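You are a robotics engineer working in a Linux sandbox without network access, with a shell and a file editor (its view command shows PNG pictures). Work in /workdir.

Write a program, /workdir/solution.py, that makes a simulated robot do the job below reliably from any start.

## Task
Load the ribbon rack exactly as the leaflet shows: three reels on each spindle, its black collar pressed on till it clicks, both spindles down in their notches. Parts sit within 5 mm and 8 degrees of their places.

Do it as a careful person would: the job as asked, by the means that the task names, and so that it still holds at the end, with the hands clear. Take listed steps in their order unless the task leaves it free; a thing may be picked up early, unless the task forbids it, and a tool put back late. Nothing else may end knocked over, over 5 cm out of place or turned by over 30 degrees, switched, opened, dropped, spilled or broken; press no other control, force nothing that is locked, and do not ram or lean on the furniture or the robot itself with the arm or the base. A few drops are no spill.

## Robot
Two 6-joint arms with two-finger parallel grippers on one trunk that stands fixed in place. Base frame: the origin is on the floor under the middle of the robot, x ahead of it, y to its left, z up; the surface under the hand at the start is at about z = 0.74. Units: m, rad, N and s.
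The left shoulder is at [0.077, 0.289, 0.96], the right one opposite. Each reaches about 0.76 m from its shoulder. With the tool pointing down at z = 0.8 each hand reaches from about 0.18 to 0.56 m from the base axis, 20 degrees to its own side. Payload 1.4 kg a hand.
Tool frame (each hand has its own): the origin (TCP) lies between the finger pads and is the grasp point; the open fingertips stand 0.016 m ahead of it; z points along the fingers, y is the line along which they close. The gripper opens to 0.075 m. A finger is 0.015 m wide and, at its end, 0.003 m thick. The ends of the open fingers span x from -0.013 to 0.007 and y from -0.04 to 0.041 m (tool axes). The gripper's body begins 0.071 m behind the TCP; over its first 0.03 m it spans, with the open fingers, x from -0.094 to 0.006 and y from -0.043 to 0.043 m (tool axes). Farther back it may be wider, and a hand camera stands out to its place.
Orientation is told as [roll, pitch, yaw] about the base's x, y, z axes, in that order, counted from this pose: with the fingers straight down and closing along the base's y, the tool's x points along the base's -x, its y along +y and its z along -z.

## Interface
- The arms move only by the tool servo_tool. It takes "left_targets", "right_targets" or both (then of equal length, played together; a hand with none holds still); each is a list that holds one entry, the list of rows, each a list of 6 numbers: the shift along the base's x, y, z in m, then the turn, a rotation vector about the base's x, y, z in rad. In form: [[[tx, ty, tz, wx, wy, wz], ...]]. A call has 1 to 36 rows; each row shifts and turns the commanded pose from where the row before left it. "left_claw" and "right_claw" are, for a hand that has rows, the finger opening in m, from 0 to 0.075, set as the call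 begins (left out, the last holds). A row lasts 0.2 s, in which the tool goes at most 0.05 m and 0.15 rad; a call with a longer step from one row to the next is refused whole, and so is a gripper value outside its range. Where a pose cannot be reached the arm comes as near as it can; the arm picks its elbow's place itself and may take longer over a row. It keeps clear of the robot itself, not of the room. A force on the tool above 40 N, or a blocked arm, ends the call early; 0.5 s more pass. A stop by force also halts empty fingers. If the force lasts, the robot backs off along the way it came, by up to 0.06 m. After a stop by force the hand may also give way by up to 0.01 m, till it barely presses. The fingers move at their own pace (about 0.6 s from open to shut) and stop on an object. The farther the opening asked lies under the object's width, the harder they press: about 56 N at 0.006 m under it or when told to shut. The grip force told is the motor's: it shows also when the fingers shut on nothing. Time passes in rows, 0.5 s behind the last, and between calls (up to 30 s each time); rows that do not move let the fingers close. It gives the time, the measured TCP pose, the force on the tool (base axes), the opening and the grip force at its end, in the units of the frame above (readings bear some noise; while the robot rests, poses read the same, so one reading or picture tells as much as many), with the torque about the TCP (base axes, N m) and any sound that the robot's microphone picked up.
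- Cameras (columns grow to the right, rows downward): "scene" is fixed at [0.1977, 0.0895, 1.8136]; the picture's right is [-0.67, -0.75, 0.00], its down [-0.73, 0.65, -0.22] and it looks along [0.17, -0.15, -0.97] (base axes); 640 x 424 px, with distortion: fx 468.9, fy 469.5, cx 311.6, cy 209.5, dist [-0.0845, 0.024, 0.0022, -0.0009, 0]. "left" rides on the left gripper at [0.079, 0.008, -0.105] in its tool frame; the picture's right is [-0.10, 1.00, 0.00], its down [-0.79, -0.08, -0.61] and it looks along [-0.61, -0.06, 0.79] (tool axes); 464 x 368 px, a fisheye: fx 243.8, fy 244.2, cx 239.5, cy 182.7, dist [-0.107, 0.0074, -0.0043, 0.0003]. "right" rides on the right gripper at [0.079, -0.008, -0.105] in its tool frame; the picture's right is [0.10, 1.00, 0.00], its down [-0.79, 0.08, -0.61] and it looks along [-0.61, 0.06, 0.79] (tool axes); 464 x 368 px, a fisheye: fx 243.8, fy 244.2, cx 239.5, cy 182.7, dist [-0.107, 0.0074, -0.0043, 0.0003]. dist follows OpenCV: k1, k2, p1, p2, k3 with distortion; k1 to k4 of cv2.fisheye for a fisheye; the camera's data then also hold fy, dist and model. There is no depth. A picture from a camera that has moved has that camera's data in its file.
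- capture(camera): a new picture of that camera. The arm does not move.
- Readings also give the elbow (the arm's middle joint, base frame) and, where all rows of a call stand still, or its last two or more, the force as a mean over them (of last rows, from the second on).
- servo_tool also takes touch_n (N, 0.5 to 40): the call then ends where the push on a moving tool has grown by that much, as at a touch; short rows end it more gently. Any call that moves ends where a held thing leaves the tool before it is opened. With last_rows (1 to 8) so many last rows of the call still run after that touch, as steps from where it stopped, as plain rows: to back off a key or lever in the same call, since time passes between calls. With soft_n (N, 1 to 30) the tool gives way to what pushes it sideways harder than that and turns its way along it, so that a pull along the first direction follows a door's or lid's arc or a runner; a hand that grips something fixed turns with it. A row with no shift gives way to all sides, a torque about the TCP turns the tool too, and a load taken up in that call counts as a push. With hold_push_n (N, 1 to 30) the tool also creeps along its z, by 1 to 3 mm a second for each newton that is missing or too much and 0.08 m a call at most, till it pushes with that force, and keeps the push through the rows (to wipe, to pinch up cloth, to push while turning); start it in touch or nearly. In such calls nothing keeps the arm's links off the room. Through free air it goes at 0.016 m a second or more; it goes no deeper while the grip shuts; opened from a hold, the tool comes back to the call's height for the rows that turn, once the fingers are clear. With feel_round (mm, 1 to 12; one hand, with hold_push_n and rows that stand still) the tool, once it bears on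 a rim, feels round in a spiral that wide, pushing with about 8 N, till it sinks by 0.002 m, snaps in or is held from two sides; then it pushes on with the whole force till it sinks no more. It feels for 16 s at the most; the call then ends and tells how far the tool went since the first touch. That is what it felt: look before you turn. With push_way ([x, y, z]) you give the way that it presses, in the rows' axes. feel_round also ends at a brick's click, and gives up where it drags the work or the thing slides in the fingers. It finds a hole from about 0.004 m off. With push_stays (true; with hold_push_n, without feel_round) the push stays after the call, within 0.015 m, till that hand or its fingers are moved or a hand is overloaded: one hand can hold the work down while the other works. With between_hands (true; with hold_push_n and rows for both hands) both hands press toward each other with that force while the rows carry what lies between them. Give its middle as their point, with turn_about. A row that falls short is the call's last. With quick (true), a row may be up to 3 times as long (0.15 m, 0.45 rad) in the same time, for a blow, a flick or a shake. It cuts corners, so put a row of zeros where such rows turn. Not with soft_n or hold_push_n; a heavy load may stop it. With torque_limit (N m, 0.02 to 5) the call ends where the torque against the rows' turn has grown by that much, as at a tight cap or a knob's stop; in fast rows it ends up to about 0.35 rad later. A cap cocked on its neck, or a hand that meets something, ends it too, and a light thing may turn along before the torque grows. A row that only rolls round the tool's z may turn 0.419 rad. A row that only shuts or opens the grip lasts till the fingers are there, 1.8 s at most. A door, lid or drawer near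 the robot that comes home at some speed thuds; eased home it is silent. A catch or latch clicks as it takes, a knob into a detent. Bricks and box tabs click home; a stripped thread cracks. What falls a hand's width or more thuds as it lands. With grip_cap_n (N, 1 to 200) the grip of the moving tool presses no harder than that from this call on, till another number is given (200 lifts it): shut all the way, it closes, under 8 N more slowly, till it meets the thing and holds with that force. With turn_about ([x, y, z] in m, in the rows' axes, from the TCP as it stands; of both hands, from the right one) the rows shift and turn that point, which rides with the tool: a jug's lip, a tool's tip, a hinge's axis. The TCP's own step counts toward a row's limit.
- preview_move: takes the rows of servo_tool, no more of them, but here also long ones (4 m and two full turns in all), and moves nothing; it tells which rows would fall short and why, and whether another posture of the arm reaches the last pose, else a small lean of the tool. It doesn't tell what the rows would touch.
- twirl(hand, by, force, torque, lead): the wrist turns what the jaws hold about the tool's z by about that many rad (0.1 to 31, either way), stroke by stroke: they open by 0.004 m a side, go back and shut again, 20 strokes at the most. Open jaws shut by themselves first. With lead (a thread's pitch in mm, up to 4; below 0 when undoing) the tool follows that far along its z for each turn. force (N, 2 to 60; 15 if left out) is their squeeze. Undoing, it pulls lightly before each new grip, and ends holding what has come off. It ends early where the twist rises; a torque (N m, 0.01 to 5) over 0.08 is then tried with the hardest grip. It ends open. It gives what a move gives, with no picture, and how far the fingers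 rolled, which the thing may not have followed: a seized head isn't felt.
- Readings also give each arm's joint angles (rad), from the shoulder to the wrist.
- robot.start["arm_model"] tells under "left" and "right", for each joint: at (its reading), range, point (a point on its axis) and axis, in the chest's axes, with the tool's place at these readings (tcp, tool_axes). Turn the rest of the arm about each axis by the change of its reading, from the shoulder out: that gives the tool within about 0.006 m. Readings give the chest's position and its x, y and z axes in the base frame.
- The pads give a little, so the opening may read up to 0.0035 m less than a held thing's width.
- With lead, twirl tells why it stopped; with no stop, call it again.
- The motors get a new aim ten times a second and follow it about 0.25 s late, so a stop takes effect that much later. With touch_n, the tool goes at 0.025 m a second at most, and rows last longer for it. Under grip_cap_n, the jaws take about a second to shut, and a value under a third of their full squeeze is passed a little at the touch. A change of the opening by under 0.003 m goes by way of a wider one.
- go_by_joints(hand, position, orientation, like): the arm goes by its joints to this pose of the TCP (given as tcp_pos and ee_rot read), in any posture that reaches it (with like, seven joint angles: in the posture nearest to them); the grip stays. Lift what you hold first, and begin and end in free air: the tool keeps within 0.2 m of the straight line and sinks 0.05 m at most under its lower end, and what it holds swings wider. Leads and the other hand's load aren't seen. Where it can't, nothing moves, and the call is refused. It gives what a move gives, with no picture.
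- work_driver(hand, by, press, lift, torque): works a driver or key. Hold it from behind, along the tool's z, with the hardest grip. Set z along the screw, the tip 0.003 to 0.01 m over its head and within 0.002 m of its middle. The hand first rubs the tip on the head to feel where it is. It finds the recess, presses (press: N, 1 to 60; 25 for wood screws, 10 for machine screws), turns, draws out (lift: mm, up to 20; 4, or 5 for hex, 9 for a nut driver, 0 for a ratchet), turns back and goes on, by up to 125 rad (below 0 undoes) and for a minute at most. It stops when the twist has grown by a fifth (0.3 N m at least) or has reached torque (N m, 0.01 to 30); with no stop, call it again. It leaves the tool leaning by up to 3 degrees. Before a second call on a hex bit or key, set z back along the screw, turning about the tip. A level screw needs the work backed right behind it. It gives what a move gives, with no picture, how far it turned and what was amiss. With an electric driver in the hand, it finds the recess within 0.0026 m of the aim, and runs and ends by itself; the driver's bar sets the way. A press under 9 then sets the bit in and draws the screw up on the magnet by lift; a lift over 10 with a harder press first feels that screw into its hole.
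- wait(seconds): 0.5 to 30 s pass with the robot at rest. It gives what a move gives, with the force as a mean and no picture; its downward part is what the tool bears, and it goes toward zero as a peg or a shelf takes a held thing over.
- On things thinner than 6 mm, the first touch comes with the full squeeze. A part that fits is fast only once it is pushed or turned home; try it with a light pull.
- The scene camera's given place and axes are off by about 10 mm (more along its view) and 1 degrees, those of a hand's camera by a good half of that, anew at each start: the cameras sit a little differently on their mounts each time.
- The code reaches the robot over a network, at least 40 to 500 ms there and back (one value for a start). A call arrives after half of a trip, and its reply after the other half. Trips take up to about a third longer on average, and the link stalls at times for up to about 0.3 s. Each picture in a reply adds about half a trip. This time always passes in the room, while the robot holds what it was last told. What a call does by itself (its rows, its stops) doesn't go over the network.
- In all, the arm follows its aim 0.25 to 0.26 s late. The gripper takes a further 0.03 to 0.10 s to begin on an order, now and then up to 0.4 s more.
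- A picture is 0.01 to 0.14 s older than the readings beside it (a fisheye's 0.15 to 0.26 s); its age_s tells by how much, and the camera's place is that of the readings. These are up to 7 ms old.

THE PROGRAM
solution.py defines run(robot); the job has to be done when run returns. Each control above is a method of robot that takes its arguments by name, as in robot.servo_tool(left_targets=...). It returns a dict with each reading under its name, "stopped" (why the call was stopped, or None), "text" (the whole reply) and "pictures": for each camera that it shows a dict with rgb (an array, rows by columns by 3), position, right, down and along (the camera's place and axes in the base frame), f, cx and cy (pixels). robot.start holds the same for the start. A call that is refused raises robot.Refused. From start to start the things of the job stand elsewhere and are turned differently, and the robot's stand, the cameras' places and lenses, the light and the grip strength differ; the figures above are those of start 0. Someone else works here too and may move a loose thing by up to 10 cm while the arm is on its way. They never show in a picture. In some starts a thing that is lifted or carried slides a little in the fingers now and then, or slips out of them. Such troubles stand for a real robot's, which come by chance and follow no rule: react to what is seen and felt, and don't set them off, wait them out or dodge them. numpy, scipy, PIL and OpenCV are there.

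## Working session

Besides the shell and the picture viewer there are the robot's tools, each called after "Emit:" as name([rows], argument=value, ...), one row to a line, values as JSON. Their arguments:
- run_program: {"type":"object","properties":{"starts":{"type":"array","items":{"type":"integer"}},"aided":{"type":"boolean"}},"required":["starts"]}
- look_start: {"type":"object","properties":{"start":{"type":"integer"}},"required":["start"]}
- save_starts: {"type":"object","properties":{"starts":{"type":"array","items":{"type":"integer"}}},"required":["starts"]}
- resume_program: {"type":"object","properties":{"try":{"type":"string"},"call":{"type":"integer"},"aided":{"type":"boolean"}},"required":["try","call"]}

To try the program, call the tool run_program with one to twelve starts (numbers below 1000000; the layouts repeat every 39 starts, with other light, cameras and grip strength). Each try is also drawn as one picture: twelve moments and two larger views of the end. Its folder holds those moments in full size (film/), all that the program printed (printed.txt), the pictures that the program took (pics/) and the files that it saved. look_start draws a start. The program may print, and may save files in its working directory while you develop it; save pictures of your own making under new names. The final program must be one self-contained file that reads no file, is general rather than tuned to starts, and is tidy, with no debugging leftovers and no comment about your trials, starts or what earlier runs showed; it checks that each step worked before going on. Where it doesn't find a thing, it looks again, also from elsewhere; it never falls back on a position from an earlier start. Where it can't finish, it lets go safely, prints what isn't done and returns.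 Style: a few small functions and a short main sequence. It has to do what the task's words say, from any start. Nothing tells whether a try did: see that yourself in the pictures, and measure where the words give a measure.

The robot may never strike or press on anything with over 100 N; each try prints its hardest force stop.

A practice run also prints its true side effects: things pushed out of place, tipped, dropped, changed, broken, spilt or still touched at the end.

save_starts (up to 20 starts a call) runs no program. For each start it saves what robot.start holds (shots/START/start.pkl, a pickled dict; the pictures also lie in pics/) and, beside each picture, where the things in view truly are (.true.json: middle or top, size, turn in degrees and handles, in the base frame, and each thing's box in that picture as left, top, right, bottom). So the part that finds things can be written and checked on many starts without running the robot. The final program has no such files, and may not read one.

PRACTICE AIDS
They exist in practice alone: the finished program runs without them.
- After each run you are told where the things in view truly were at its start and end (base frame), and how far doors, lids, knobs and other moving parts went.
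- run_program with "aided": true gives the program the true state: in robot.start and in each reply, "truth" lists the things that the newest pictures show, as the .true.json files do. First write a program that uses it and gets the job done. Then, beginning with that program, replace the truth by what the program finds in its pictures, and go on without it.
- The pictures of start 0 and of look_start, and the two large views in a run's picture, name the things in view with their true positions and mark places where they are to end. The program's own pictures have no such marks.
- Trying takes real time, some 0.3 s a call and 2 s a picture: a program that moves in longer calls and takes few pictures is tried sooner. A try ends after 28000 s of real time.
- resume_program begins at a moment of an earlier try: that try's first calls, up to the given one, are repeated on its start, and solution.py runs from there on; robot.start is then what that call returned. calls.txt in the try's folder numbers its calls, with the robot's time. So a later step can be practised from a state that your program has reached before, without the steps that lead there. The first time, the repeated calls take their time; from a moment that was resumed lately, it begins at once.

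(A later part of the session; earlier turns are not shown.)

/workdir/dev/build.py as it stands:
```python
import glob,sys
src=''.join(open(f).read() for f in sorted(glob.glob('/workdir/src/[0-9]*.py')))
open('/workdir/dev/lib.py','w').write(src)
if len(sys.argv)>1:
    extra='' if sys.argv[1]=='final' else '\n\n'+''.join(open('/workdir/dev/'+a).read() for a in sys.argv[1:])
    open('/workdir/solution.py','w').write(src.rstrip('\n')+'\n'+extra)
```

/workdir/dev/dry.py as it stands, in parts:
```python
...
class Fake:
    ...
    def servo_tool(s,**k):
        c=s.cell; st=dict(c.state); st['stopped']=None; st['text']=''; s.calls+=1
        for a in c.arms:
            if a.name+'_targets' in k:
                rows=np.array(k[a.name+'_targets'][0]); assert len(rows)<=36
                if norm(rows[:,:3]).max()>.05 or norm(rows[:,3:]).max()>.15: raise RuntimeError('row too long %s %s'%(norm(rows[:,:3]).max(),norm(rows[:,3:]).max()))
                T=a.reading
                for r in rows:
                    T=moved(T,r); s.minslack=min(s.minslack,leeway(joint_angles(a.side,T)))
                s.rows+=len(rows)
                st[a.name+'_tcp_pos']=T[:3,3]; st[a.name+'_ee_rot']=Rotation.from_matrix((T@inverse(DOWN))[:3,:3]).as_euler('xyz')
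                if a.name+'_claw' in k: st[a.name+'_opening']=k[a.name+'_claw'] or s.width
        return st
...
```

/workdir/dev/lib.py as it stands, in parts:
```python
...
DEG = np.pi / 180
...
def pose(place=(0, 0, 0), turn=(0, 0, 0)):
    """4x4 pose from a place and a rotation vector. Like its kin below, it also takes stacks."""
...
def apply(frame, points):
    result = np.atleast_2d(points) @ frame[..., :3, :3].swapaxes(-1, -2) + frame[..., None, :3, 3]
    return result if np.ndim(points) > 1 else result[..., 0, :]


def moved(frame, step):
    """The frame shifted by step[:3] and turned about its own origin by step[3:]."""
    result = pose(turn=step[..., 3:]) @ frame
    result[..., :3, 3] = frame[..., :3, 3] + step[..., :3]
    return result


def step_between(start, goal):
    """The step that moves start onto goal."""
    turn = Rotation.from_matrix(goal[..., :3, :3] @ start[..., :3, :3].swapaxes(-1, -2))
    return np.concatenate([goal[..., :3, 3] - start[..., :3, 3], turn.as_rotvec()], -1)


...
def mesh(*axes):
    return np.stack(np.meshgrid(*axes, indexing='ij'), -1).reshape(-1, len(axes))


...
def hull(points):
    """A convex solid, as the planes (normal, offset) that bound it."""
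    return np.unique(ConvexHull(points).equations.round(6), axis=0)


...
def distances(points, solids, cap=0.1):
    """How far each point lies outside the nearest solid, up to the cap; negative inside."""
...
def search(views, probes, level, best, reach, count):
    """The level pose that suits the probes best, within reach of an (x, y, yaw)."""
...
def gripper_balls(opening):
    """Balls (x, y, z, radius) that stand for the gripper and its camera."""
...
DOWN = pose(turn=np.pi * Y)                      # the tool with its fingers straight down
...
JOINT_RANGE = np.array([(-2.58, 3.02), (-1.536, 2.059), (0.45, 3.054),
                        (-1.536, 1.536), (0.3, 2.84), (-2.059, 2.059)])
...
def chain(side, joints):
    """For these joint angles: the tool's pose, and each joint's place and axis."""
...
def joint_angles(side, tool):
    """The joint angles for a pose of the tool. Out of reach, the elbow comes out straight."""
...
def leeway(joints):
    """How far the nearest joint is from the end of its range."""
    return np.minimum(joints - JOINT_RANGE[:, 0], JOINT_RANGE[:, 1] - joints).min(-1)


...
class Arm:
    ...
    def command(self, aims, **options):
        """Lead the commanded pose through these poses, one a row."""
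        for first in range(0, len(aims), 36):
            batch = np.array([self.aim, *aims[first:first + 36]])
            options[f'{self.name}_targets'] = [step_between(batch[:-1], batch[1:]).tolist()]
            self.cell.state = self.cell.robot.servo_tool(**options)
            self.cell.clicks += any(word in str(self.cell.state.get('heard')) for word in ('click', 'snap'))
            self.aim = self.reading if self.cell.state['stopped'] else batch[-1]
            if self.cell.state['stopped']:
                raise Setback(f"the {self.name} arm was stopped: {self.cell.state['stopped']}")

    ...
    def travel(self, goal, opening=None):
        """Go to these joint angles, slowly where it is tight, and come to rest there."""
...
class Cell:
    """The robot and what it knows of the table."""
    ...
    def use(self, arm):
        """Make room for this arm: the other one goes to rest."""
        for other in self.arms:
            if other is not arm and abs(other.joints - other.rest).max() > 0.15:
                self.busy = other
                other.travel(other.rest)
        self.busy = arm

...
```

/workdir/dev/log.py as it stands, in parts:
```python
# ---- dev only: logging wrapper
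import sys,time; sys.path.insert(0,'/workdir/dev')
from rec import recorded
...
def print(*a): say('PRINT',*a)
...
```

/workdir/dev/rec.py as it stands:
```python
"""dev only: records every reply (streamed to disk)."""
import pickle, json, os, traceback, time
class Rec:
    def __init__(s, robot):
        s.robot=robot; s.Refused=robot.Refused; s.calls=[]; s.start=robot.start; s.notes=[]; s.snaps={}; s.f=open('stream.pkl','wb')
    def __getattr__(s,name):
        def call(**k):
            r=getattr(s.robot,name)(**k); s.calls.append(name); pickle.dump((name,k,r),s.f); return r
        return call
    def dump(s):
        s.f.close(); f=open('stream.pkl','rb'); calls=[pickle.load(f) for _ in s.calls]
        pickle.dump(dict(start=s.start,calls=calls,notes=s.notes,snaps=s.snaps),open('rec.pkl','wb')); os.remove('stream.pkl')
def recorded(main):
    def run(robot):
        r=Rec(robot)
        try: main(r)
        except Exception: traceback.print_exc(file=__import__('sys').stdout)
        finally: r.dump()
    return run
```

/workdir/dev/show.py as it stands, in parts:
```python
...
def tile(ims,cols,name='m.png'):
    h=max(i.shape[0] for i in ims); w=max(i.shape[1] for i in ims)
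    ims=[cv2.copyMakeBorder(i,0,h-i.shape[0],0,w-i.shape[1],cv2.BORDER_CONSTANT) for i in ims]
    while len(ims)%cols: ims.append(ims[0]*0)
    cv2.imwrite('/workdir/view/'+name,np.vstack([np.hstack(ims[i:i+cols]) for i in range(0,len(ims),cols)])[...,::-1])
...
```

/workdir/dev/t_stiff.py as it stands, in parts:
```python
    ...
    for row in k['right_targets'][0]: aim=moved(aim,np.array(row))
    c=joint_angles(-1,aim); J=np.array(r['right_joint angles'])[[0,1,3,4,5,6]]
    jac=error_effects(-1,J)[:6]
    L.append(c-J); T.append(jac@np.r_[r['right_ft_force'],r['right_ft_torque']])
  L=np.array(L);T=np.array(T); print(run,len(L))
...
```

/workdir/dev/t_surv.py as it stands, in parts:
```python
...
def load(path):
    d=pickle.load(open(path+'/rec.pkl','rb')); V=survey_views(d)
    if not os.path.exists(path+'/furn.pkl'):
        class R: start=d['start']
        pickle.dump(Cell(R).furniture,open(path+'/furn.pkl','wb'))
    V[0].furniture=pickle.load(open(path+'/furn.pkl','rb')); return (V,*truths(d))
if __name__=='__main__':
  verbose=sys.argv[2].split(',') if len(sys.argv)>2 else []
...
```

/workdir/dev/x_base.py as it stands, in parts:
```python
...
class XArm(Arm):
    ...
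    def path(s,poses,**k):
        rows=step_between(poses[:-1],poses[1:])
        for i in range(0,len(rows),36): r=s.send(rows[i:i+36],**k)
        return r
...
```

```bash
cd /workdir; cat > /tmp/a.py <<'E'
import sys; sys.path.insert(0,'/workdir/dev')
from lib import *
import pickle
np.set_printoptions(precision=3,suppress=True,linewidth=200)
for st,calls in ((64,[19,20]),(68,[85,86,87]),(69,[58,59,60]),(63,[89,90,91,92,93,94]),(70,[20,21,22,23,24])):
    d=pickle.load(open(f'runs/018_start{st}/rec.pkl','rb'))
    for n in calls:
        name,k,r=d['calls'][n-1]
        if name!='servo_tool': print(st,n,name); continue
        a='left' if 'left_targets' in k else 'right'
        rows=np.array(k[a+'_targets'][0])
        prev=[c[2] for c in d['calls'][:n-1] if c[0]!='capture'][-1]
        T=pose(prev[a+'_tcp_pos'],Rotation.from_euler('xyz',prev[a+'_ee_rot']).as_rotvec())@DOWN
        for row in rows: T=moved(T,row)
        side=1 if a=='left' else -1
        print(st,n,a,len(rows),'dt %.1f'%(r['time']-prev['time']),'goal',T[:3,3],joint_angles(side,T),'\n     got',np.array(r[a+'_tcp_pos']),np.array(r[a+'_joint angles']),'F',r[a+'_ft_force'],r['stopped'])
        if n==calls[-2] or n==calls[0]: print('     ',repr(r['text'][:300]))
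E
python3 /tmp/a.py
```

```text
64 19 right 11 dt 11.0 goal [ 0.149 -0.329  0.947] [-0.362 -0.546  2.348  1.331  1.538 -0.03 ] 
     got [ 0.16  -0.329  0.951] [-0.302 -0.501  0.     2.314  1.319  1.543 -0.049] F [0.6, 2.6, -0.6] None
      'time: 49.7\nleft_tcp_pos: [0.2663, 0.4615, 0.9985]\nleft_ee_rot: [0.009, 0.002, 0.0]\nleft_ft_force: [0.6, 0.6, 0.0]\nleft_ft_torque: [0.05, -0.03, -0.01]\nleft_opening: 0.0749\nleft_gripper_force: 0.0\nleft_joint angles: [-0.569, 0.096, 0.0, 1.651, 1.391, 1.578, -0.569]\nleft_elbow: [0.0973, 0.3244, 1.2235'
64 20 right 3 dt 1.3 goal [ 0.147 -0.331  0.948] [-0.377 -0.546  2.345  1.338  1.535 -0.051] 
     got [ 0.16  -0.329  0.95 ] [-0.304 -0.501  0.     2.314  1.318  1.545 -0.049] F [1.1, 0.5, -0.7] None
68 85 left 22 dt 6.0 goal [0.264 0.459 0.995] [-0.569  0.093  1.67   1.384  1.573 -0.57 ] 
     got [0.268 0.459 0.998] [-0.564  0.098  0.     1.649  1.393  1.571 -0.567] F [2.5, 1.5, 1.7] None
      'time: 135.7\nleft_tcp_pos: [0.268, 0.4594, 0.9982]\nleft_ee_rot: [0.0, -0.002, -0.002]\nleft_ft_force: [2.5, 1.5, 1.7]\nleft_ft_torque: [-0.03, -0.03, 0.0]\nleft_opening: 0.0748\nleft_gripper_force: 0.1\nleft_joint angles: [-0.564, 0.098, 0.0, 1.649, 1.393, 1.571, -0.567]\nleft_elbow: [0.0996, 0.3266, 1.224'
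68 86 right 28 dt 5.5 goal [0.2   0.075 0.819] [ 1.217  0.961  1.098  1.239  1.555 -0.086] 
     got [0.199 0.087 0.878] [ 1.225  0.85   0.     1.033  1.319  1.552 -0.079] F [-1.2, -1.1, 0.5] None
      'time: 141.2\nleft_tcp_pos: [0.2679, 0.4593, 0.9982]\nleft_ee_rot: [0.0, -0.002, -0.002]\nleft_ft_force: [1.5, 1.0, 1.4]\nleft_ft_torque: [0.03, -0.07, 0.01]\nleft_opening: 0.0748\nleft_gripper_force: 0.0\nleft_joint angles: [-0.564, 0.098, 0.0, 1.649, 1.393, 1.571, -0.567]\nleft_elbow: [0.0996, 0.3266, 1.22'
68 87 right 15 dt 3.1 goal [0.198 0.073 0.821] [ 1.218  0.947  1.115  1.235  1.553 -0.083] 
     got [0.203 0.084 0.877] [ 1.215  0.838  0.     1.061  1.302  1.55  -0.084] F [-1.7, -3.1, 0.2] None
69 58 right 18 dt 5.6 goal [ 0.263 -0.461  0.996] [-0.576  0.091  1.666  1.39   1.572 -0.576] 
     got [ 0.264 -0.461  1.   ] [-0.574  0.089  0.     1.655  1.396  1.573 -0.572] F [1.7, -0.9, -0.8] None
      'time: 102.8\nleft_tcp_pos: [0.2667, 0.4607, 0.9995]\nleft_ee_rot: [0.009, -0.002, 0.003]\nleft_ft_force: [-1.1, -0.3, -0.4]\nleft_ft_torque: [0.04, -0.07, 0.03]\nleft_opening: 0.075\nleft_gripper_force: 0.1\nleft_joint angles: [-0.567, 0.093, 0.0, 1.649, 1.393, 1.576, -0.564]\nleft_elbow: [0.0979, 0.3218, 1'
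69 59 left 19 dt 4.5 goal [0.207 0.142 0.822] [0.46  0.016 2.555 0.589 1.371 1.542] 
     got [0.208 0.139 0.838] [ 0.471 -0.042  0.     2.527  0.658  1.37   1.552] F [-2.3, 2.6, 1.2] None
      'time: 107.3\nleft_tcp_pos: [0.208, 0.1391, 0.8381]\nleft_ee_rot: [-0.003, 0.201, 1.08]\nleft_ft_force: [-2.3, 2.6, 1.2]\nleft_ft_torque: [0.06, 0.1, -0.02]\nleft_opening: 0.075\nleft_gripper_force: 0.0\nleft_joint angles: [0.471, -0.042, 0.0, 2.527, 0.658, 1.37, 1.552]\nleft_elbow: [0.0689, 0.2987, 1.2241]\n'
69 60 left 2 dt 1.1 goal [0.208 0.139 0.838] [ 0.471 -0.042  2.527  0.658  1.37   1.551] 
     got [0.208 0.139 0.838] [ 0.469 -0.04   0.     2.527  0.658  1.37   1.55 ] F [-0.1, 1.2, 0.4] None
63 89 capture
63 90 right 3 dt 1.6 goal [0.226 0.004 0.795] [ 1.1    0.548  1.884  0.612  1.519 -0.449] 
     got [0.226 0.005 0.811] [ 1.096  0.515  0.     1.859  0.674  1.501 -0.454] F [1.3, 1.3, 2.5] None
63 91 right 6 dt 0.9 goal [0.225 0.004 0.77 ] [ 1.097  0.606  1.907  0.534  1.501 -0.453] 
     got [0.226 0.005 0.811] [ 1.096  0.515  0.     1.859  0.674  1.501 -0.454] F [0.1, 0.3, 2.2] None
63 92 right 6 dt 0.9 goal [0.225 0.004 0.77 ] [ 1.096  0.606  1.907  0.534  1.501 -0.453] 
     got [0.226 0.005 0.811] [ 1.096  0.515  0.     1.859  0.674  1.501 -0.454] F [1.2, 1.4, 1.6] None
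63 93 right 6 dt 0.9 goal [0.225 0.004 0.77 ] [ 1.096  0.606  1.907  0.534  1.501 -0.453] 
     got [0.226 0.005 0.811] [ 1.096  0.515  0.     1.859  0.674  1.501 -0.454] F [1.0, 0.1, 1.2] None
      'time: 162.0\nleft_tcp_pos: [0.2679, 0.4601, 0.9986]\nleft_ee_rot: [0.0, 0.0, -0.002]\nleft_ft_force: [-0.1, 0.6, 0.6]\nleft_ft_torque: [0.01, 0.01, 0.01]\nleft_opening: 0.0747\nleft_gripper_force: 0.0\nleft_joint angles: [-0.565, 0.101, 0.0, 1.646, 1.395, 1.571, -0.567]\nleft_elbow: [0.101, 0.3269, 1.2221]\n'
63 94 right 10 dt 2.7 goal [0.227 0.006 0.984] [ 1.087  0.372  1.354  1.331  1.49  -0.462] 
     got [0.227 0.004 0.976] [ 1.089  0.372  0.     1.386  1.311  1.496 -0.459] F [-3.5, -6.2, -5.2] None
70 20 capture
70 21 right 3 dt 1.3 goal [ 0.211 -0.405  0.859] [-0.582 -0.21   2.497  0.696  1.572 -0.091] 
     got [ 0.207 -0.401  0.894] [-0.588 -0.326  0.     2.424  0.862  1.559 -0.098] F [0.1, 1.4, 0.1] None
70 22 right 9 dt 0.8 goal [ 0.212 -0.404  0.826] [-0.588 -0.146  2.597  0.508  1.558 -0.098] 
     got [ 0.207 -0.401  0.894] [-0.588 -0.326  0.     2.424  0.86   1.559 -0.098] F [0.6, 1.0, 1.1] None
70 23 right 9 dt 0.9 goal [ 0.212 -0.404  0.826] [-0.588 -0.146  2.597  0.508  1.558 -0.098] 
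     got [ 0.207 -0.401  0.894] [-0.588 -0.326  0.     2.424  0.86   1.559 -0.098] F [-0.2, -0.3, 1.3] None
      'time: 50.5\nleft_tcp_pos: [0.267, 0.4599, 0.9986]\nleft_ee_rot: [0.002, -0.005, 0.0]\nleft_ft_force: [0.1, 0.1, -0.5]\nleft_ft_torque: [0.01, -0.04, 0.01]\nleft_opening: 0.0749\nleft_gripper_force: 0.0\nleft_joint angles: [-0.569, 0.094, 0.0, 1.653, 1.389, 1.571, -0.569]\nleft_elbow: [0.1001, 0.3242, 1.2225'
70 24 right 9 dt 0.8 goal [ 0.212 -0.404  0.826] [-0.588 -0.146  2.597  0.508  1.558 -0.098] 
     got [ 0.207 -0.401  0.894] [-0.588 -0.326  0.     2.424  0.86   1.559 -0.098] F [0.4, 0.4, 1.1] None
```

```bash
cd /workdir; cat > dev/x_prev.py <<'E'
def _main(robot):
    r=robot.start
    def reading(a): return pose(r[a+'_tcp_pos'],Rotation.from_euler('xyz',r[a+'_ee_rot']).as_rotvec())@DOWN
    tests=[('right',[-0.362,-0.546,2.348,1.331,1.538,-0.03]),('right',[1.217,0.961,1.098,1.239,1.555,-0.086]),('left',[0.46,0.016,2.555,0.589,1.371,1.542]),
       ('right',[1.1,0.548,1.884,0.612,1.519,-0.449]),('right',[-0.582,-0.21,2.497,0.696,1.572,-0.091]),('right',[0.3,0.5,1.6,0.9,1.572,-0.091])]
    for a,q in tests:
        side=1 if a=='left' else -1
        T=chain(side,np.array(q))[0]
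        for n in (1,6):
            t=time.time()
            try:
                p=robot.preview_move(**{a+'_targets':[[(step_between(reading(a),T)/n).tolist()]*n]})
                _print(a,T[:3,3]*1e3,n,'%.2f'%(time.time()-t),{k:v for k,v in p.items() if k not in('pictures','truth')})
            except robot.Refused as e: _print('refused',e)
run=_main
E
python3 dev/build.py log.py x_prev.py
```

```text
(no output)
```

Emit:
run_program(starts=[63])

```text
start 63: the program ran to its end; ended at 2 s after 12 calls; force stops 0; side effects: none; picture: runs/019_start63/film.png
truly, at the start (base frame, m): wooden spindle middle [0.356, -0.119, 0.814], turned -94.0 degrees; red ribbon reel middle [0.463, -0.214, 0.76], turned -132.0 degrees; white ribbon reel middle [0.304, 0.244, 0.76], turned 171.0 degrees; green ribbon reel middle [0.219, 0.013, 0.76], turned 137.0 degrees; wooden spindle middle [0.342, -0.325, 0.804], turned -32.0 degrees; blue ribbon reel middle [0.21, -0.237, 0.76], turned 149.0 degrees; yellow ribbon reel middle [0.438, 0.171, 0.76], turned -8.0 degrees; pink ribbon reel middle [0.472, -0.12, 0.76], turned -43.0 degrees; black collar middle [0.221, 0.353, 0.755], turned 110.0 degrees; black collar middle [0.225, -0.334, 0.746], turned 166.0 degrees; ribbon rack middle [0.36, 0.035, 0.796], turned -90.0 degrees; ribbon project board middle [0.34, 0.035, 0.754], turned -90.0 degrees; ribbon leaflet middle [0.658, 0.033, 0.873], turned -91.0 degrees
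truly, at the end (base frame, m): wooden spindle middle [0.356, -0.119, 0.814], turned -94.0 degrees; red ribbon reel middle [0.463, -0.214, 0.76], turned -132.0 degrees; white ribbon reel middle [0.304, 0.244, 0.76], turned 171.0 degrees; green ribbon reel middle [0.219, 0.013, 0.76], turned 137.0 degrees; wooden spindle middle [0.342, -0.325, 0.804], turned -32.0 degrees; blue ribbon reel middle [0.21, -0.237, 0.76], turned 149.0 degrees; yellow ribbon reel middle [0.438, 0.171, 0.76], turned -8.0 degrees; pink ribbon reel middle [0.472, -0.12, 0.76], turned -43.0 degrees; black collar middle [0.221, 0.353, 0.755], turned 110.0 degrees; black collar middle [0.225, -0.334, 0.746], turned 166.0 degrees; ribbon rack middle [0.36, 0.035, 0.796], turned -90.0 degrees; ribbon project board middle [0.34, 0.035, 0.754], turned -90.0 degrees; ribbon leaflet middle [0.658, 0.033, 0.873], turned -91.0 degrees
ld meet the other arm; short by 0.041 m and 0.105 rad; no clear posture reaches the last pose from here)', 'right hand would fall short': 'row 5, 6 (row 5: the arm would meet the other arm; short by 0.041 m and 0.105 rad; no clear posture reaches the last pose from here)'}
left [206.8 142.3 822. ] 1 0.35 {'stopped': None, 'text': "left hand would fall short: row 1 (row 1: the arm would meet the robot's body; short by 0.006 m and 0.035 rad; no clear posture reaches the last pose from here; it does with the tool turned by [-0.087, 0.244, -0.035] rad about the base axes)", 'left hand would fall short': "row 1 (row 1: the arm would meet the robot's body; short by 0.006 m and 0.035 rad; no clear posture reaches the last pose from here; it does with the tool turned by [-0.087, 0.244, -0.035] rad about the base axes)"}
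left [206.8 142.3 822. ] 6 0.35 {'stopped': None, 'text': "left hand would fall short: row 6 (row 6: the arm would meet the robot's body; short by 0.006 m and 0.035 rad; no clear posture reaches the last pose from here; it does with the tool turned by [-0.087, 0.244, -0.035] rad about the base axes)", 'left hand would fall short': "row 6 (row 6: the arm would meet the robot's body; short by 0.006 m and 0.035 rad; no clear posture reaches the last pose from here; it does with the tool turned by [-0.087, 0.244, -0.035] rad about the base axes)"}
right [226.6   4.3 794.8] 1 0.41 {'stopped': None, 'text': 'every row is in reach', 'every row is in reach': ''}
right [226.6   4.3 794.8] 6 0.41 {'stopped': None, 'text': "right hand would fall short: row 6 (row 6: the arm would meet the robot's body; short by 0.004 m and 0.017 rad; no clear posture reaches the last pose from here; it does with the tool turned by [0.192, 0.175, 0.017] rad about the base axes)", 'right hand would fall short': "row 6 (row 6: the arm would meet the robot's body; short by 0.004 m and 0.017 rad; no clear posture reaches the last pose from here; it does with the tool turned by [0.192, 0.175, 0.017] rad about the base axes)"}
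right [ 211.3 -404.6  858.4] 1 0.30 {'stopped': None, 'text': 'every row is in reach', 'every row is in reach': ''}
right [ 211.3 -404.6  858.4] 6 0.31 {'stopped': None, 'text': 'every row is in reach', 'every row is in reach': ''}
right [ 423.2 -192.   875.7] 1 0.35 {'stopped': None, 'text': 'every row is in reach', 'every row is in reach': ''}
right [ 423.2 -192.   875.7] 6 0.31 {'stopped': None, 'text': 'every row is in reach', 'every row is in reach': ''}
```

```bash
cd /workdir; cut -c1-330 runs/019_start63/printed.txt | head -5
```

```text
right [ 148.6 -329.2  947.3] 1 0.36 {'stopped': None, 'text': "right hand would fall short: row 1 (row 1: the arm would meet the robot's body; short by 0.008 m and 0.017 rad; no clear posture reaches the last pose from here; it does with the tool turned by [-0.122, 0.227, 0.0] rad about the base axes)", 'right hand would fall sh
right [ 148.6 -329.2  947.3] 6 0.34 {'stopped': None, 'text': "right hand would fall short: row 6 (row 6: the arm would meet the robot's body; short by 0.009 m and 0.017 rad; no clear posture reaches the last pose from here; it does with the tool turned by [-0.122, 0.227, 0.0] rad about the base axes)", 'right hand would fall sh
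right [199.7  75.  818.7] 1 0.44 {'stopped': None, 'text': 'right hand would fall short: row 1 (row 1: the arm would meet the other arm; short by 0.133 m and 0.332 rad; no clear posture reaches the last pose from here)', 'right hand would fall short': 'row 1 (row 1: the arm would meet the other arm; short by 0.133 m and 0.332 ra
right [199.7  75.  818.7] 6 0.45 {'stopped': None, 'text': 'right hand would fall short: row 5, 6 (row 5: the arm would meet the other arm; short by 0.041 m and 0.105 rad; no clear posture reaches the last pose from here)', 'right hand would fall short': 'row 5, 6 (row 5: the arm would meet the other arm; short by 0.041 m and 0.
left [206.8 142.3 822. ] 1 0.35 {'stopped': None, 'text': "left hand would fall short: row 1 (row 1: the arm would meet the robot's body; short by 0.006 m and 0.035 rad; no clear posture reaches the last pose from here; it does with the tool turned by [-0.087, 0.244, -0.035] rad about the base axes)", 'left hand would fall short
```

View /workdir/runs/018_start63/film.png

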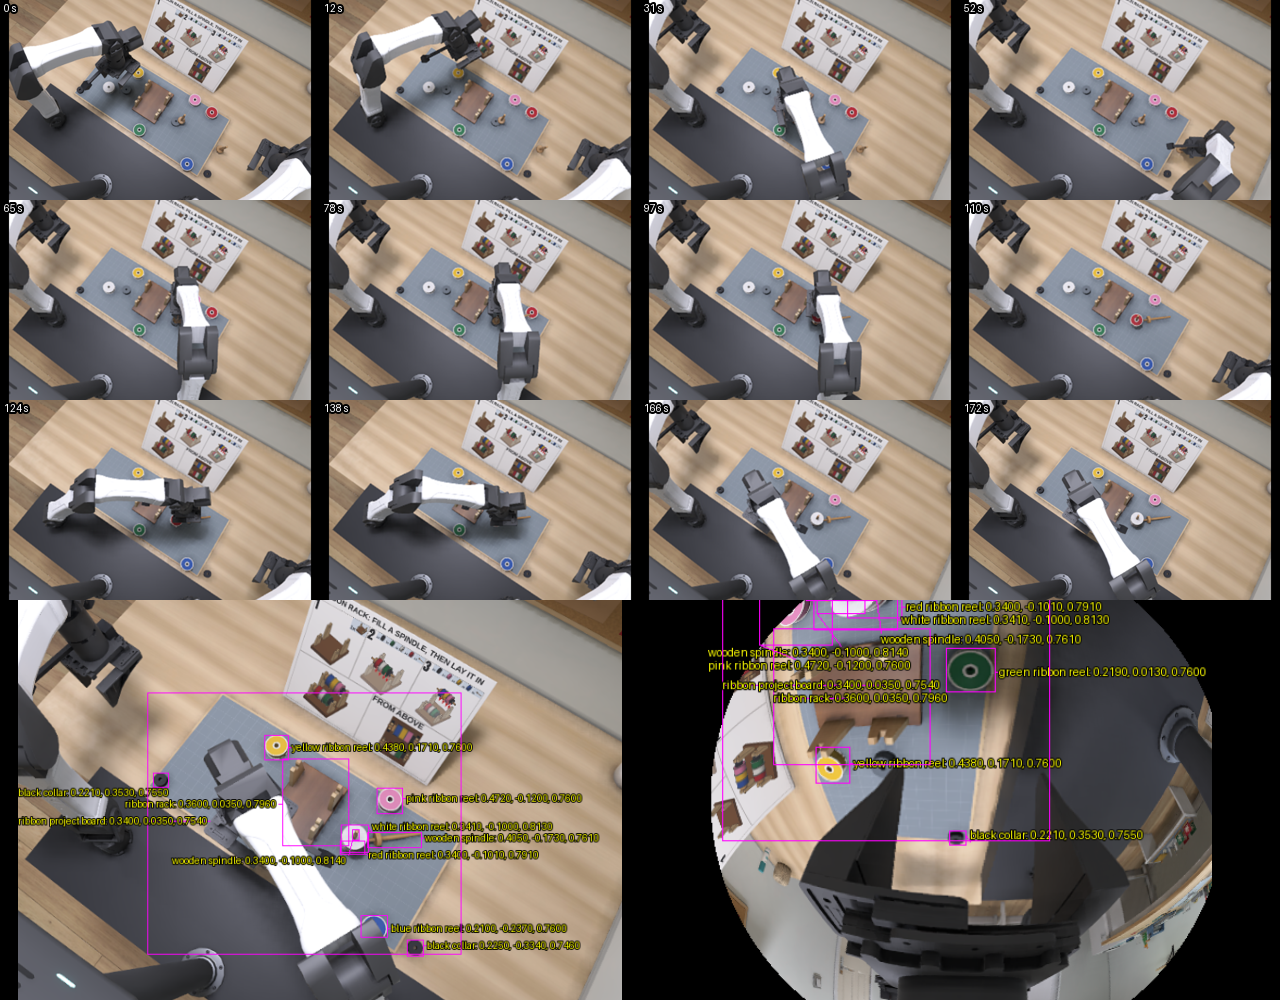

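```bash
cd /workdir; grep -v "nudge\|glide\|travel\|  look" runs/018_start63/log.txt | cut -c1-190 | head -40
```

```text
   0     0s board [326.9  37.1 749. ] -2.055174699925779
  17    31s survey spindle (array([   2.3, -360.1,   53.7]), 0)
  17    31s survey red (array([ 123.4, -249.1,   10.1]), 1)
  17    31s survey white (array([-35.5, 209.5,  12.2]), 6)
  17    31s survey green (array([-121.4,  -22.2,   10.7]), 1)
  17    31s survey collar (array([-114.6, -368.1,   -1.5]), 3)
  17    31s survey spindle (array([   4.4, -366.6,   51.7]), 2)
  17    31s survey blue (array([-131.2, -271.9,   11.9]), 5)
  17    31s survey yellow (array([ 98. , 136.4,  10.7]), 1)
  17    31s survey pink (array([ 132.2, -155.3,   10.1]), 0)
  17    31s survey collar (array([-119.3,  318.1,    6.7]), 2)
  17    31s TAKE spindle by right cost 0.6 lean 0 from [   2.  -360.1   -9.8] to [   0.  -135.     1.5]
  19    45s     fit spindle 0 0.71 at [   2.1 -360.3  -10.2] moved [ 0.1 -0.2 -0.4] axis [ 0.3  0.  57.3] turned 0.0
  24    52s      grip r [   2.3 -360.5   69.6] lag [ 0.4 -0.4  0.3] F [1.4 0.7 0.2] 
  25    53s   held, opening 8.6 force 31
  25    53s PUT spindle [   0.  -135.     1.5]
  27    60s     hold spindle True 0.55 best 0.61 [-1.6  0.2 -1.9  0.5  0.7 -0. ] foot [  -1.6 -138.6   46.1]
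  29    64s   rim at [   0. -135.   19.]
  31    66s   RIM spindle right 19 True calls 2
  34    69s     hold spindle True 0.64 best 0.66 [ 0.2 -0.1 -0.6  0.1  0.  -0. ] foot [  -0.3 -135.3   26.9]
  38    76s      grip r [  -1.1 -136.    77.9] lag [-0.2  0.6  0. ] F [-0.8 -0.9  0.5] 
  40    78s     fit spindle 0 0.71 at [  -0.9 -135.3    2.5] moved [-1.3 -0.5  1. ] axis [-0.3 -0.2 57.3] turned 0.4
  40    78s TAKE red by right cost 0.1 lean 10 from [ 123.7 -249.    -0.9] to [   0.  -135.    30.9]
  42    82s     fit red 0 0.91 at [ 122.6 -249.     0.2] moved [-0.7  0.1  1.1] axis [ 0.3  0.1 57.3] turned 1.7
  45    87s      grip r [ 121.7 -249.9   20.4] lag [-0.3 -1.6 -2.1] F [-2.  -0.9  1. ] 
  46    88s   held, opening 52.2 force 44
  46    88s PUT red [   0.  -135.    30.9]
  48    92s     hold red True 0.73 best 0.73 [ 0.1 -0.1 -2.1 -0.3 -1.1  0.1] foot [   1.6 -135.4  153.5]
  48    92s     fit spindle 0 0.66 at [  -1.  -135.     2.5] moved [ 0.  -0.   0.1] axis [-0.2 -0.5 57.3] turned 0.4
  50    94s   rim at [  -1.4 -136.   128.5]
  51    96s   RIM red right 128 True calls 1
  52    97s   rim at [  -1.4 -136.    98.6]
  53    98s   RIM red right 99 True calls 1
  57   103s      grip r [  -1.4 -135.8   69.7] lag [-0.3 -0.1 -0.2] F [-2.1 -0.1 -0.9] 
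  59   105s     fit red 0 0.91 at [  -1.5 -135.9   31.7] moved [-1.4 -0.9  0.8] axis [ 0.5  0.  57.3] turned 0.5
  59   105s TAKE white by left cost 0.5 lean 20 from [-34.4 209.7   1.3] to [   0.  -135.    52.9]
  62   114s     fit white 0 0.89 at [-36.6 209.    0.6] moved [-1.  -0.5 -0.6] axis [ 0.4  0.3 57.3] turned 6.2
  65   118s      grip l [-40.8 206.8  20.2] lag [ 0.1  0.3 -0.2] F [-0.8 -0.1  0.8] 
  66   120s   held, opening 52.4 force 43
  66   120s PUT white [   0.  -135.    52.9]
```

```bash
cd /workdir; head -2 runs/018_start70/log.txt; for s in 59 60 61 62 63 64 65 66 67 68 69 70; do head -1 runs/018_start$s/log.txt; done
cat > dev/x_prev.py <<'E'
import pickle
def _main(robot):
    D['robot']=robot
    cell=Cell(robot); cell.use(None); rng=np.random.default_rng(1); out=[]
    for a in cell.arms:
        if abs(a.joints-a.rest).max()>.02: a.travel(a.rest)
    n=0
    while n<700:
        a=cell.arms[rng.integers(2)] if rng.random()<.3 else cell.arms[1]
        p=np.array([rng.uniform(.14,.33),a.side*rng.uniform(-.2,.55),rng.choice([rng.uniform(.76,.84),rng.uniform(.76,1.0)])])
        T=pose(p,rng.uniform(-np.pi,np.pi)*Z)@pose(turn=-rng.uniform(-45,55)*DEG*Y)@DOWN
        q=joint_angles(a.side,T)
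        if leeway(q)<.08: continue
        ped=[hull(mesh((-0.2,0.12),(-0.46,0.46),(0.8,0.865)))]
        b=gripper_balls(.075); g=(distances(apply(T,b[:,:3]),ped,.3)-b[:,3]).min()
        if g<0 : continue
        n+=1
        hi=np.clip(joint_angles(a.side,pose((max(.3-p[0],0),0,max(.95-p[2],0)))@T),*(JOINT_RANGE+[.05,-.05]).T)
        way=chain(a.side,np.vstack([np.linspace(a.joints,hi,4),np.linspace(hi,q,5)[1:]]))[0]
        try: t=robot.preview_move(**{a.name+'_targets':[step_between(way[:-1],way[1:]).tolist()]})['text']
        except robot.Refused as e: t='refused '+str(e)
        out.append((a.side,q,T,t))
    pickle.dump(dict(out=out,board=cell.board,state={k:v for k,v in cell.state.items() if k!='pictures'}),open('prev.pkl','wb'))
run=recorded(_main)
E
python3 dev/build.py log.py x_prev.py
```

```text
   0     0s   look l  689/904 [ 7.6 22.7 -2.9  4.8  1.3 -1.5]
   0     0s   look r  765/996 [ 0.4  4.6  1.4 -0.5 -0.1 -1.6]
   0     0s   look l  556/823 [-5.8 19.7  1.1 -2.5  1.9  0.7]
   0     0s   look l  418/603 [-22.7   5.9  -0.4  -1.3  -2.4   4.4]
   0     0s   look l  301/389 [-5.  -0.9  0.7  1.  -1.5 -3.1]
   0     0s   look l  383/598 [ 13.9  -6.7 -11.3  -2.6  -0.6   1.6]
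   0     0s   look l  635/930 [-9.6  7.2  0.5 -0.4  0.9 -5.4]
   0     0s   look l  635/932 [14.6 -0.4 -0.6  1.4  2.5  1.2]
   0     0s   look l  561/862 [-8.9 24.4  0.7  0.  -0.5  1.6]
   0     0s   look l  513/780 [23.1 10.6  0.3  1.9 -2.1 -2.9]
   0     0s   look l  423/709 [ 0.5  7.9  1.3  0.9 -1.6 -2.8]
   0     0s   look l  528/721 [ 7.  -9.4  2.5  1.5  0.4  0.7]
   0     0s   look l  411/575 [-9.5 -6.1  0.6 -1.9 -0.5  1.4]
   0     0s   look l  689/904 [ 7.6 22.7 -2.9  4.8  1.3 -1.5]
```

Emit:
run_program(starts=[63,70,69], aided=true)

```text
start 63: the program ran to its end; ended at 133 s after 702 calls; force stops 0; side effects: none; picture: runs/020_start63/film.png
truly, at the start (base frame, m): wooden spindle middle [0.356, -0.119, 0.814], turned -94.0 degrees; red ribbon reel middle [0.463, -0.214, 0.76], turned -132.0 degrees; white ribbon reel middle [0.304, 0.244, 0.76], turned 171.0 degrees; green ribbon reel middle [0.219, 0.013, 0.76], turned 137.0 degrees; wooden spindle middle [0.342, -0.325, 0.804], turned -32.0 degrees; blue ribbon reel middle [0.21, -0.237, 0.76], turned 149.0 degrees; yellow ribbon reel middle [0.438, 0.171, 0.76], turned -8.0 degrees; pink ribbon reel middle [0.472, -0.12, 0.76], turned -43.0 degrees; black collar middle [0.221, 0.353, 0.755], turned 110.0 degrees; black collar middle [0.225, -0.334, 0.746], turned 166.0 degrees; ribbon rack middle [0.36, 0.035, 0.796], turned -90.0 degrees; ribbon project board middle [0.34, 0.035, 0.754], turned -90.0 degrees; ribbon leaflet middle [0.658, 0.033, 0.873], turned -91.0 degrees
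truly, at the end (base frame, m): wooden spindle middle [0.356, -0.119, 0.814], turned -94.0 degrees; red ribbon reel middle [0.463, -0.214, 0.76], turned -132.0 degrees; white ribbon reel middle [0.304, 0.244, 0.76], turned 171.0 degrees; green ribbon reel middle [0.219, 0.013, 0.76], turned 137.0 degrees; wooden spindle middle [0.342, -0.325, 0.804], turned -32.0 degrees; blue ribbon reel middle [0.21, -0.237, 0.76], turned 149.0 degrees; yellow ribbon reel middle [0.438, 0.171, 0.76], turned -8.0 degrees; pink ribbon reel middle [0.472, -0.12, 0.76], turned -43.0 degrees; black collar middle [0.221, 0.353, 0.755], turned 110.0 degrees; black collar middle [0.225, -0.334, 0.746], turned 166.0 degrees

start 70: the program ran to its end; ended at 108 s after 702 calls; force stops 0; side effects: none; picture: runs/020_start70/film.png
truly, at the start (base frame, m): wooden spindle middle [0.486, 0.052, 0.813], turned -121.0 degrees; red ribbon reel middle [0.487, -0.352, 0.76], turned 174.0 degrees; white ribbon reel middle [0.214, 0.113, 0.76], turned -144.0 degrees; green ribbon reel middle [0.274, 0.011, 0.76], turned -20.0 degrees; wooden spindle middle [0.214, -0.402, 0.813], turned 7.0 degrees; blue ribbon reel middle [0.296, -0.39, 0.76], turned 45.0 degrees; yellow ribbon reel middle [0.393, 0.177, 0.76], turned -118.0 degrees; pink ribbon reel middle [0.435, -0.49, 0.751], turned 3.0 degrees; black collar middle [0.203, -0.23, 0.755], turned -72.0 degrees; black collar middle [0.361, -0.306, 0.755], turned 130.0 degrees; ribbon rack middle [0.36, -0.115, 0.796], turned -90.0 degrees; ribbon project board middle [0.34, -0.115, 0.754], turned -90.0 degrees; ribbon leaflet middle [0.677, -0.094, 0.873], turned -101.0 degrees
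truly, at the end (base frame, m): wooden spindle middle [0.486, 0.052, 0.813], turned -121.0 degrees; red ribbon reel middle [0.487, -0.352, 0.76], turned 174.0 degrees; white ribbon reel middle [0.214, 0.113, 0.76], turned -144.0 degrees; green ribbon reel middle [0.274, 0.011, 0.76], turned -20.0 degrees; wooden spindle middle [0.214, -0.402, 0.813], turned 7.0 degrees; blue ribbon reel middle [0.296, -0.39, 0.76], turned 45.0 degrees; yellow ribbon reel middle [0.393, 0.177, 0.76], turned -118.0 degrees; pink ribbon reel middle [0.435, -0.49, 0.751], turned 3.0 degrees; black collar middle [0.203, -0.23, 0.755], turned -72.0 degrees; black collar middle [0.361, -0.306, 0.755], turned 130.0 degrees; ribbon rack middle [0.36, -0.115, 0.796], turned -90.0 degrees; ribbon project board middle [0.34, -0.115, 0.754], turned -90.0 degrees

start 69: the program ran to its end; ended at 180 s after 702 calls; force stops 0; side effects: none; picture: runs/020_start69/film.png
truly, at the start (base frame, m): wooden spindle middle [0.378, 0.355, 0.813], turned -84.0 degrees; red ribbon reel middle [0.454, -0.172, 0.76], turned 151.0 degrees; white ribbon reel middle [0.201, 0.136, 0.76], turned -55.0 degrees; green ribbon reel middle [0.286, 0.355, 0.76], turned 116.0 degrees; wooden spindle middle [0.419, -0.089, 0.813], turned -135.0 degrees; blue ribbon reel middle [0.432, -0.28, 0.756], turned -118.0 degrees; yellow ribbon reel middle [0.474, 0.344, 0.76], turned -132.0 degrees; pink ribbon reel middle [0.277, -0.265, 0.758], turned 2.0 degrees; black collar middle [0.218, 0.261, 0.755], turned 14.0 degrees; black collar middle [0.234, -0.19, 0.755], turned -133.0 degrees; ribbon rack middle [0.36, 0.085, 0.796], turned -90.0 degrees; ribbon project board middle [0.34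, 0.085, 0.754], turned -90.0 degrees
truly, at the end (base frame, m): wooden spindle middle [0.378, 0.355, 0.813], turned -84.0 degrees; red ribbon reel middle [0.454, -0.172, 0.76], turned 151.0 degrees; white ribbon reel middle [0.201, 0.136, 0.76], turned -55.0 degrees; green ribbon reel middle [0.286, 0.355, 0.76], turned 116.0 degrees; wooden spindle middle [0.419, -0.089, 0.813], turned -135.0 degrees; blue ribbon reel middle [0.432, -0.28, 0.756], turned -118.0 degrees; yellow ribbon reel middle [0.474, 0.344, 0.76], turned -132.0 degrees; pink ribbon reel middle [0.277, -0.265, 0.758], turned 2.0 degrees; black collar middle [0.218, 0.261, 0.755], turned 14.0 degrees; black collar middle [0.234, -0.19, 0.755], turned -133.0 degrees; ribbon rack middle [0.36, 0.085, 0.796], turned -90.0 degrees
```

```bash
cd /workdir; cat > dev/t_self.py <<'E'
import sys; sys.path.insert(0,'/workdir/dev')
from lib import *
import pickle,re,collections
np.set_printoptions(precision=1,suppress=True,linewidth=200)
def load(st):
    d=pickle.load(open(f'/workdir/runs/020_start{st}/prev.pkl','rb')); R=[]
    for side,q,T,t in d['out']:
        m=re.search(r'row ([\d, to]+?) \(row (\d+): (.*?); short by ([\d.]+) m and ([\d.]+)',t)
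        last=m and ('7' in m[1])
        R.append((side,q,T,'ok' if not m else (m[3] if last else 'early '+m[3]),float(m[4]) if m else 0,int(m[2]) if m else 0,t))
    return R
if __name__=='__main__':
  import matplotlib; matplotlib.use('Agg'); import matplotlib.pyplot as plt
  fig,ax=plt.subplots(2,3,figsize=(15,9))
  for k,st in enumerate((63,70,69)):
    R=load(st); print(st,collections.Counter((r[3],r[5]) for r in R)); print([r[6] for r in R if r[3]=='ok' and 'every' not in r[6]][:2])
    for r in R:
        b=gripper_balls(.075); P=apply(r[2],b[:,:3]); 
        low=(P[:,2]-b[:,3]<.865)&(P[:,2]+b[:,3]>.80); fr=(P[low,0]-b[low,3]).min() if low.any() else .35
        c={'ok':'g'}.get(r[3],'r' if 'body' in r[3] else 'b')
        ax[0,k].plot(r[2][1,3]*r[0],fr,'.',color=c)
        cam=apply(r[2],(0.079,0,-0.106)); ax[1,k].plot(np.hypot(cam[0]-.06,cam[1]-.3*r[0]),cam[2],'.',color=c)
  plt.tight_layout(); plt.savefig('/workdir/view/m.png',dpi=80)
E
python3 dev/t_self.py
```

```text
Traceback (most recent call last):
  File "/workdir/dev/t_self.py", line 13, in <module>
    import matplotlib; matplotlib.use('Agg'); import matplotlib.pyplot as plt
    ^^^^^^^^^^^^^^^^^
ModuleNotFoundError: No module named 'matplotlib'
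```

```bash
cd /workdir; cat > dev/plot.py <<'E'
import cv2,numpy as np
COL=dict(g=(0,160,0),r=(230,0,0),b=(0,0,255),k=(0,0,0),m=(200,0,200),c=(0,170,170),y=(200,160,0))
def scatter(pts,xr,yr,title='',w=420,h=360):
    im=np.full((h,w,3),255,np.uint8); f=lambda x,y:(int(35+(x-xr[0])/(xr[1]-xr[0])*(w-45)),int(h-20-(y-yr[0])/(yr[1]-yr[0])*(h-35)))
    for x in np.linspace(*xr,7): cv2.line(im,f(x,yr[0]),f(x,yr[1]),(220,220,220)); cv2.putText(im,'%.3g'%x,(f(x,0)[0]-12,h-5),0,.35,(0,0,0))
    for y in np.linspace(*yr,7): cv2.line(im,f(xr[0],y),f(xr[1],y),(220,220,220)); cv2.putText(im,'%.3g'%y,(0,f(0,y)[1]+3),0,.35,(0,0,0))
    for x,y,c in pts: cv2.circle(im,f(x,y),2,COL[c],-1)
    cv2.putText(im,title,(40,11),0,.4,(0,0,0)); return im
E
python3 - <<'E'
s=open('/workdir/dev/t_self.py').read()
s=s[:s.index("if __name__")]+'''if __name__=='__main__':
  from plot import scatter; from show import tile
  A=[];B=[]
  for k,st in enumerate((63,70,69)):
    R=load(st); print(st,collections.Counter((r[3],r[5]) for r in R)); print([r[6] for r in R if r[3]=='ok' and 'every' not in r[6]][:2]); a=[];bb=[]
    for r in R:
        b=gripper_balls(.075); P=apply(r[2],b[:,:3]); 
        low=(P[:,2]-b[:,3]<.865)&(P[:,2]+b[:,3]>.80); fr=(P[low,0]-b[low,3]).min() if low.any() else .295
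        c={'ok':'g'}.get(r[3],'r' if 'body' in r[3] else 'b')
        a.append((r[2][1,3]*r[0],min(fr,.3),c))
        cam=apply(r[2],(0.079,0,-0.106)); bb.append((np.hypot(cam[0]-.06,cam[1]-.3*r[0]),cam[2],c))
    A.append(scatter(a,(-.3,.6),(.12,.3),str(st))); B.append(scatter(bb,(0,.6),(.78,1.14)))
  tile(A+B,3)
'''
open('/workdir/dev/t_self.py','w').write(s)
E
python3 dev/t_self.py
```

```text
63 Counter({('ok', 0): 572, ("the arm would meet the robot's body", 7): 109, ("the arm would meet the robot's body", 6): 16, ("the arm would meet the robot's body", 5): 2, ("the arm would meet the robot's body", 4): 1})
[]
70 Counter({('ok', 0): 571, ("the arm would meet the robot's body", 7): 111, ("the arm would meet the robot's body", 6): 15, ("the arm would meet the robot's body", 5): 2, ("the arm would meet the robot's body", 4): 1})
[]
69 Counter({('ok', 0): 566, ("the arm would meet the robot's body", 7): 115, ("the arm would meet the robot's body", 6): 16, ("the arm would meet the robot's body", 5): 2, ("the arm would meet the robot's body", 4): 1})
[]
```

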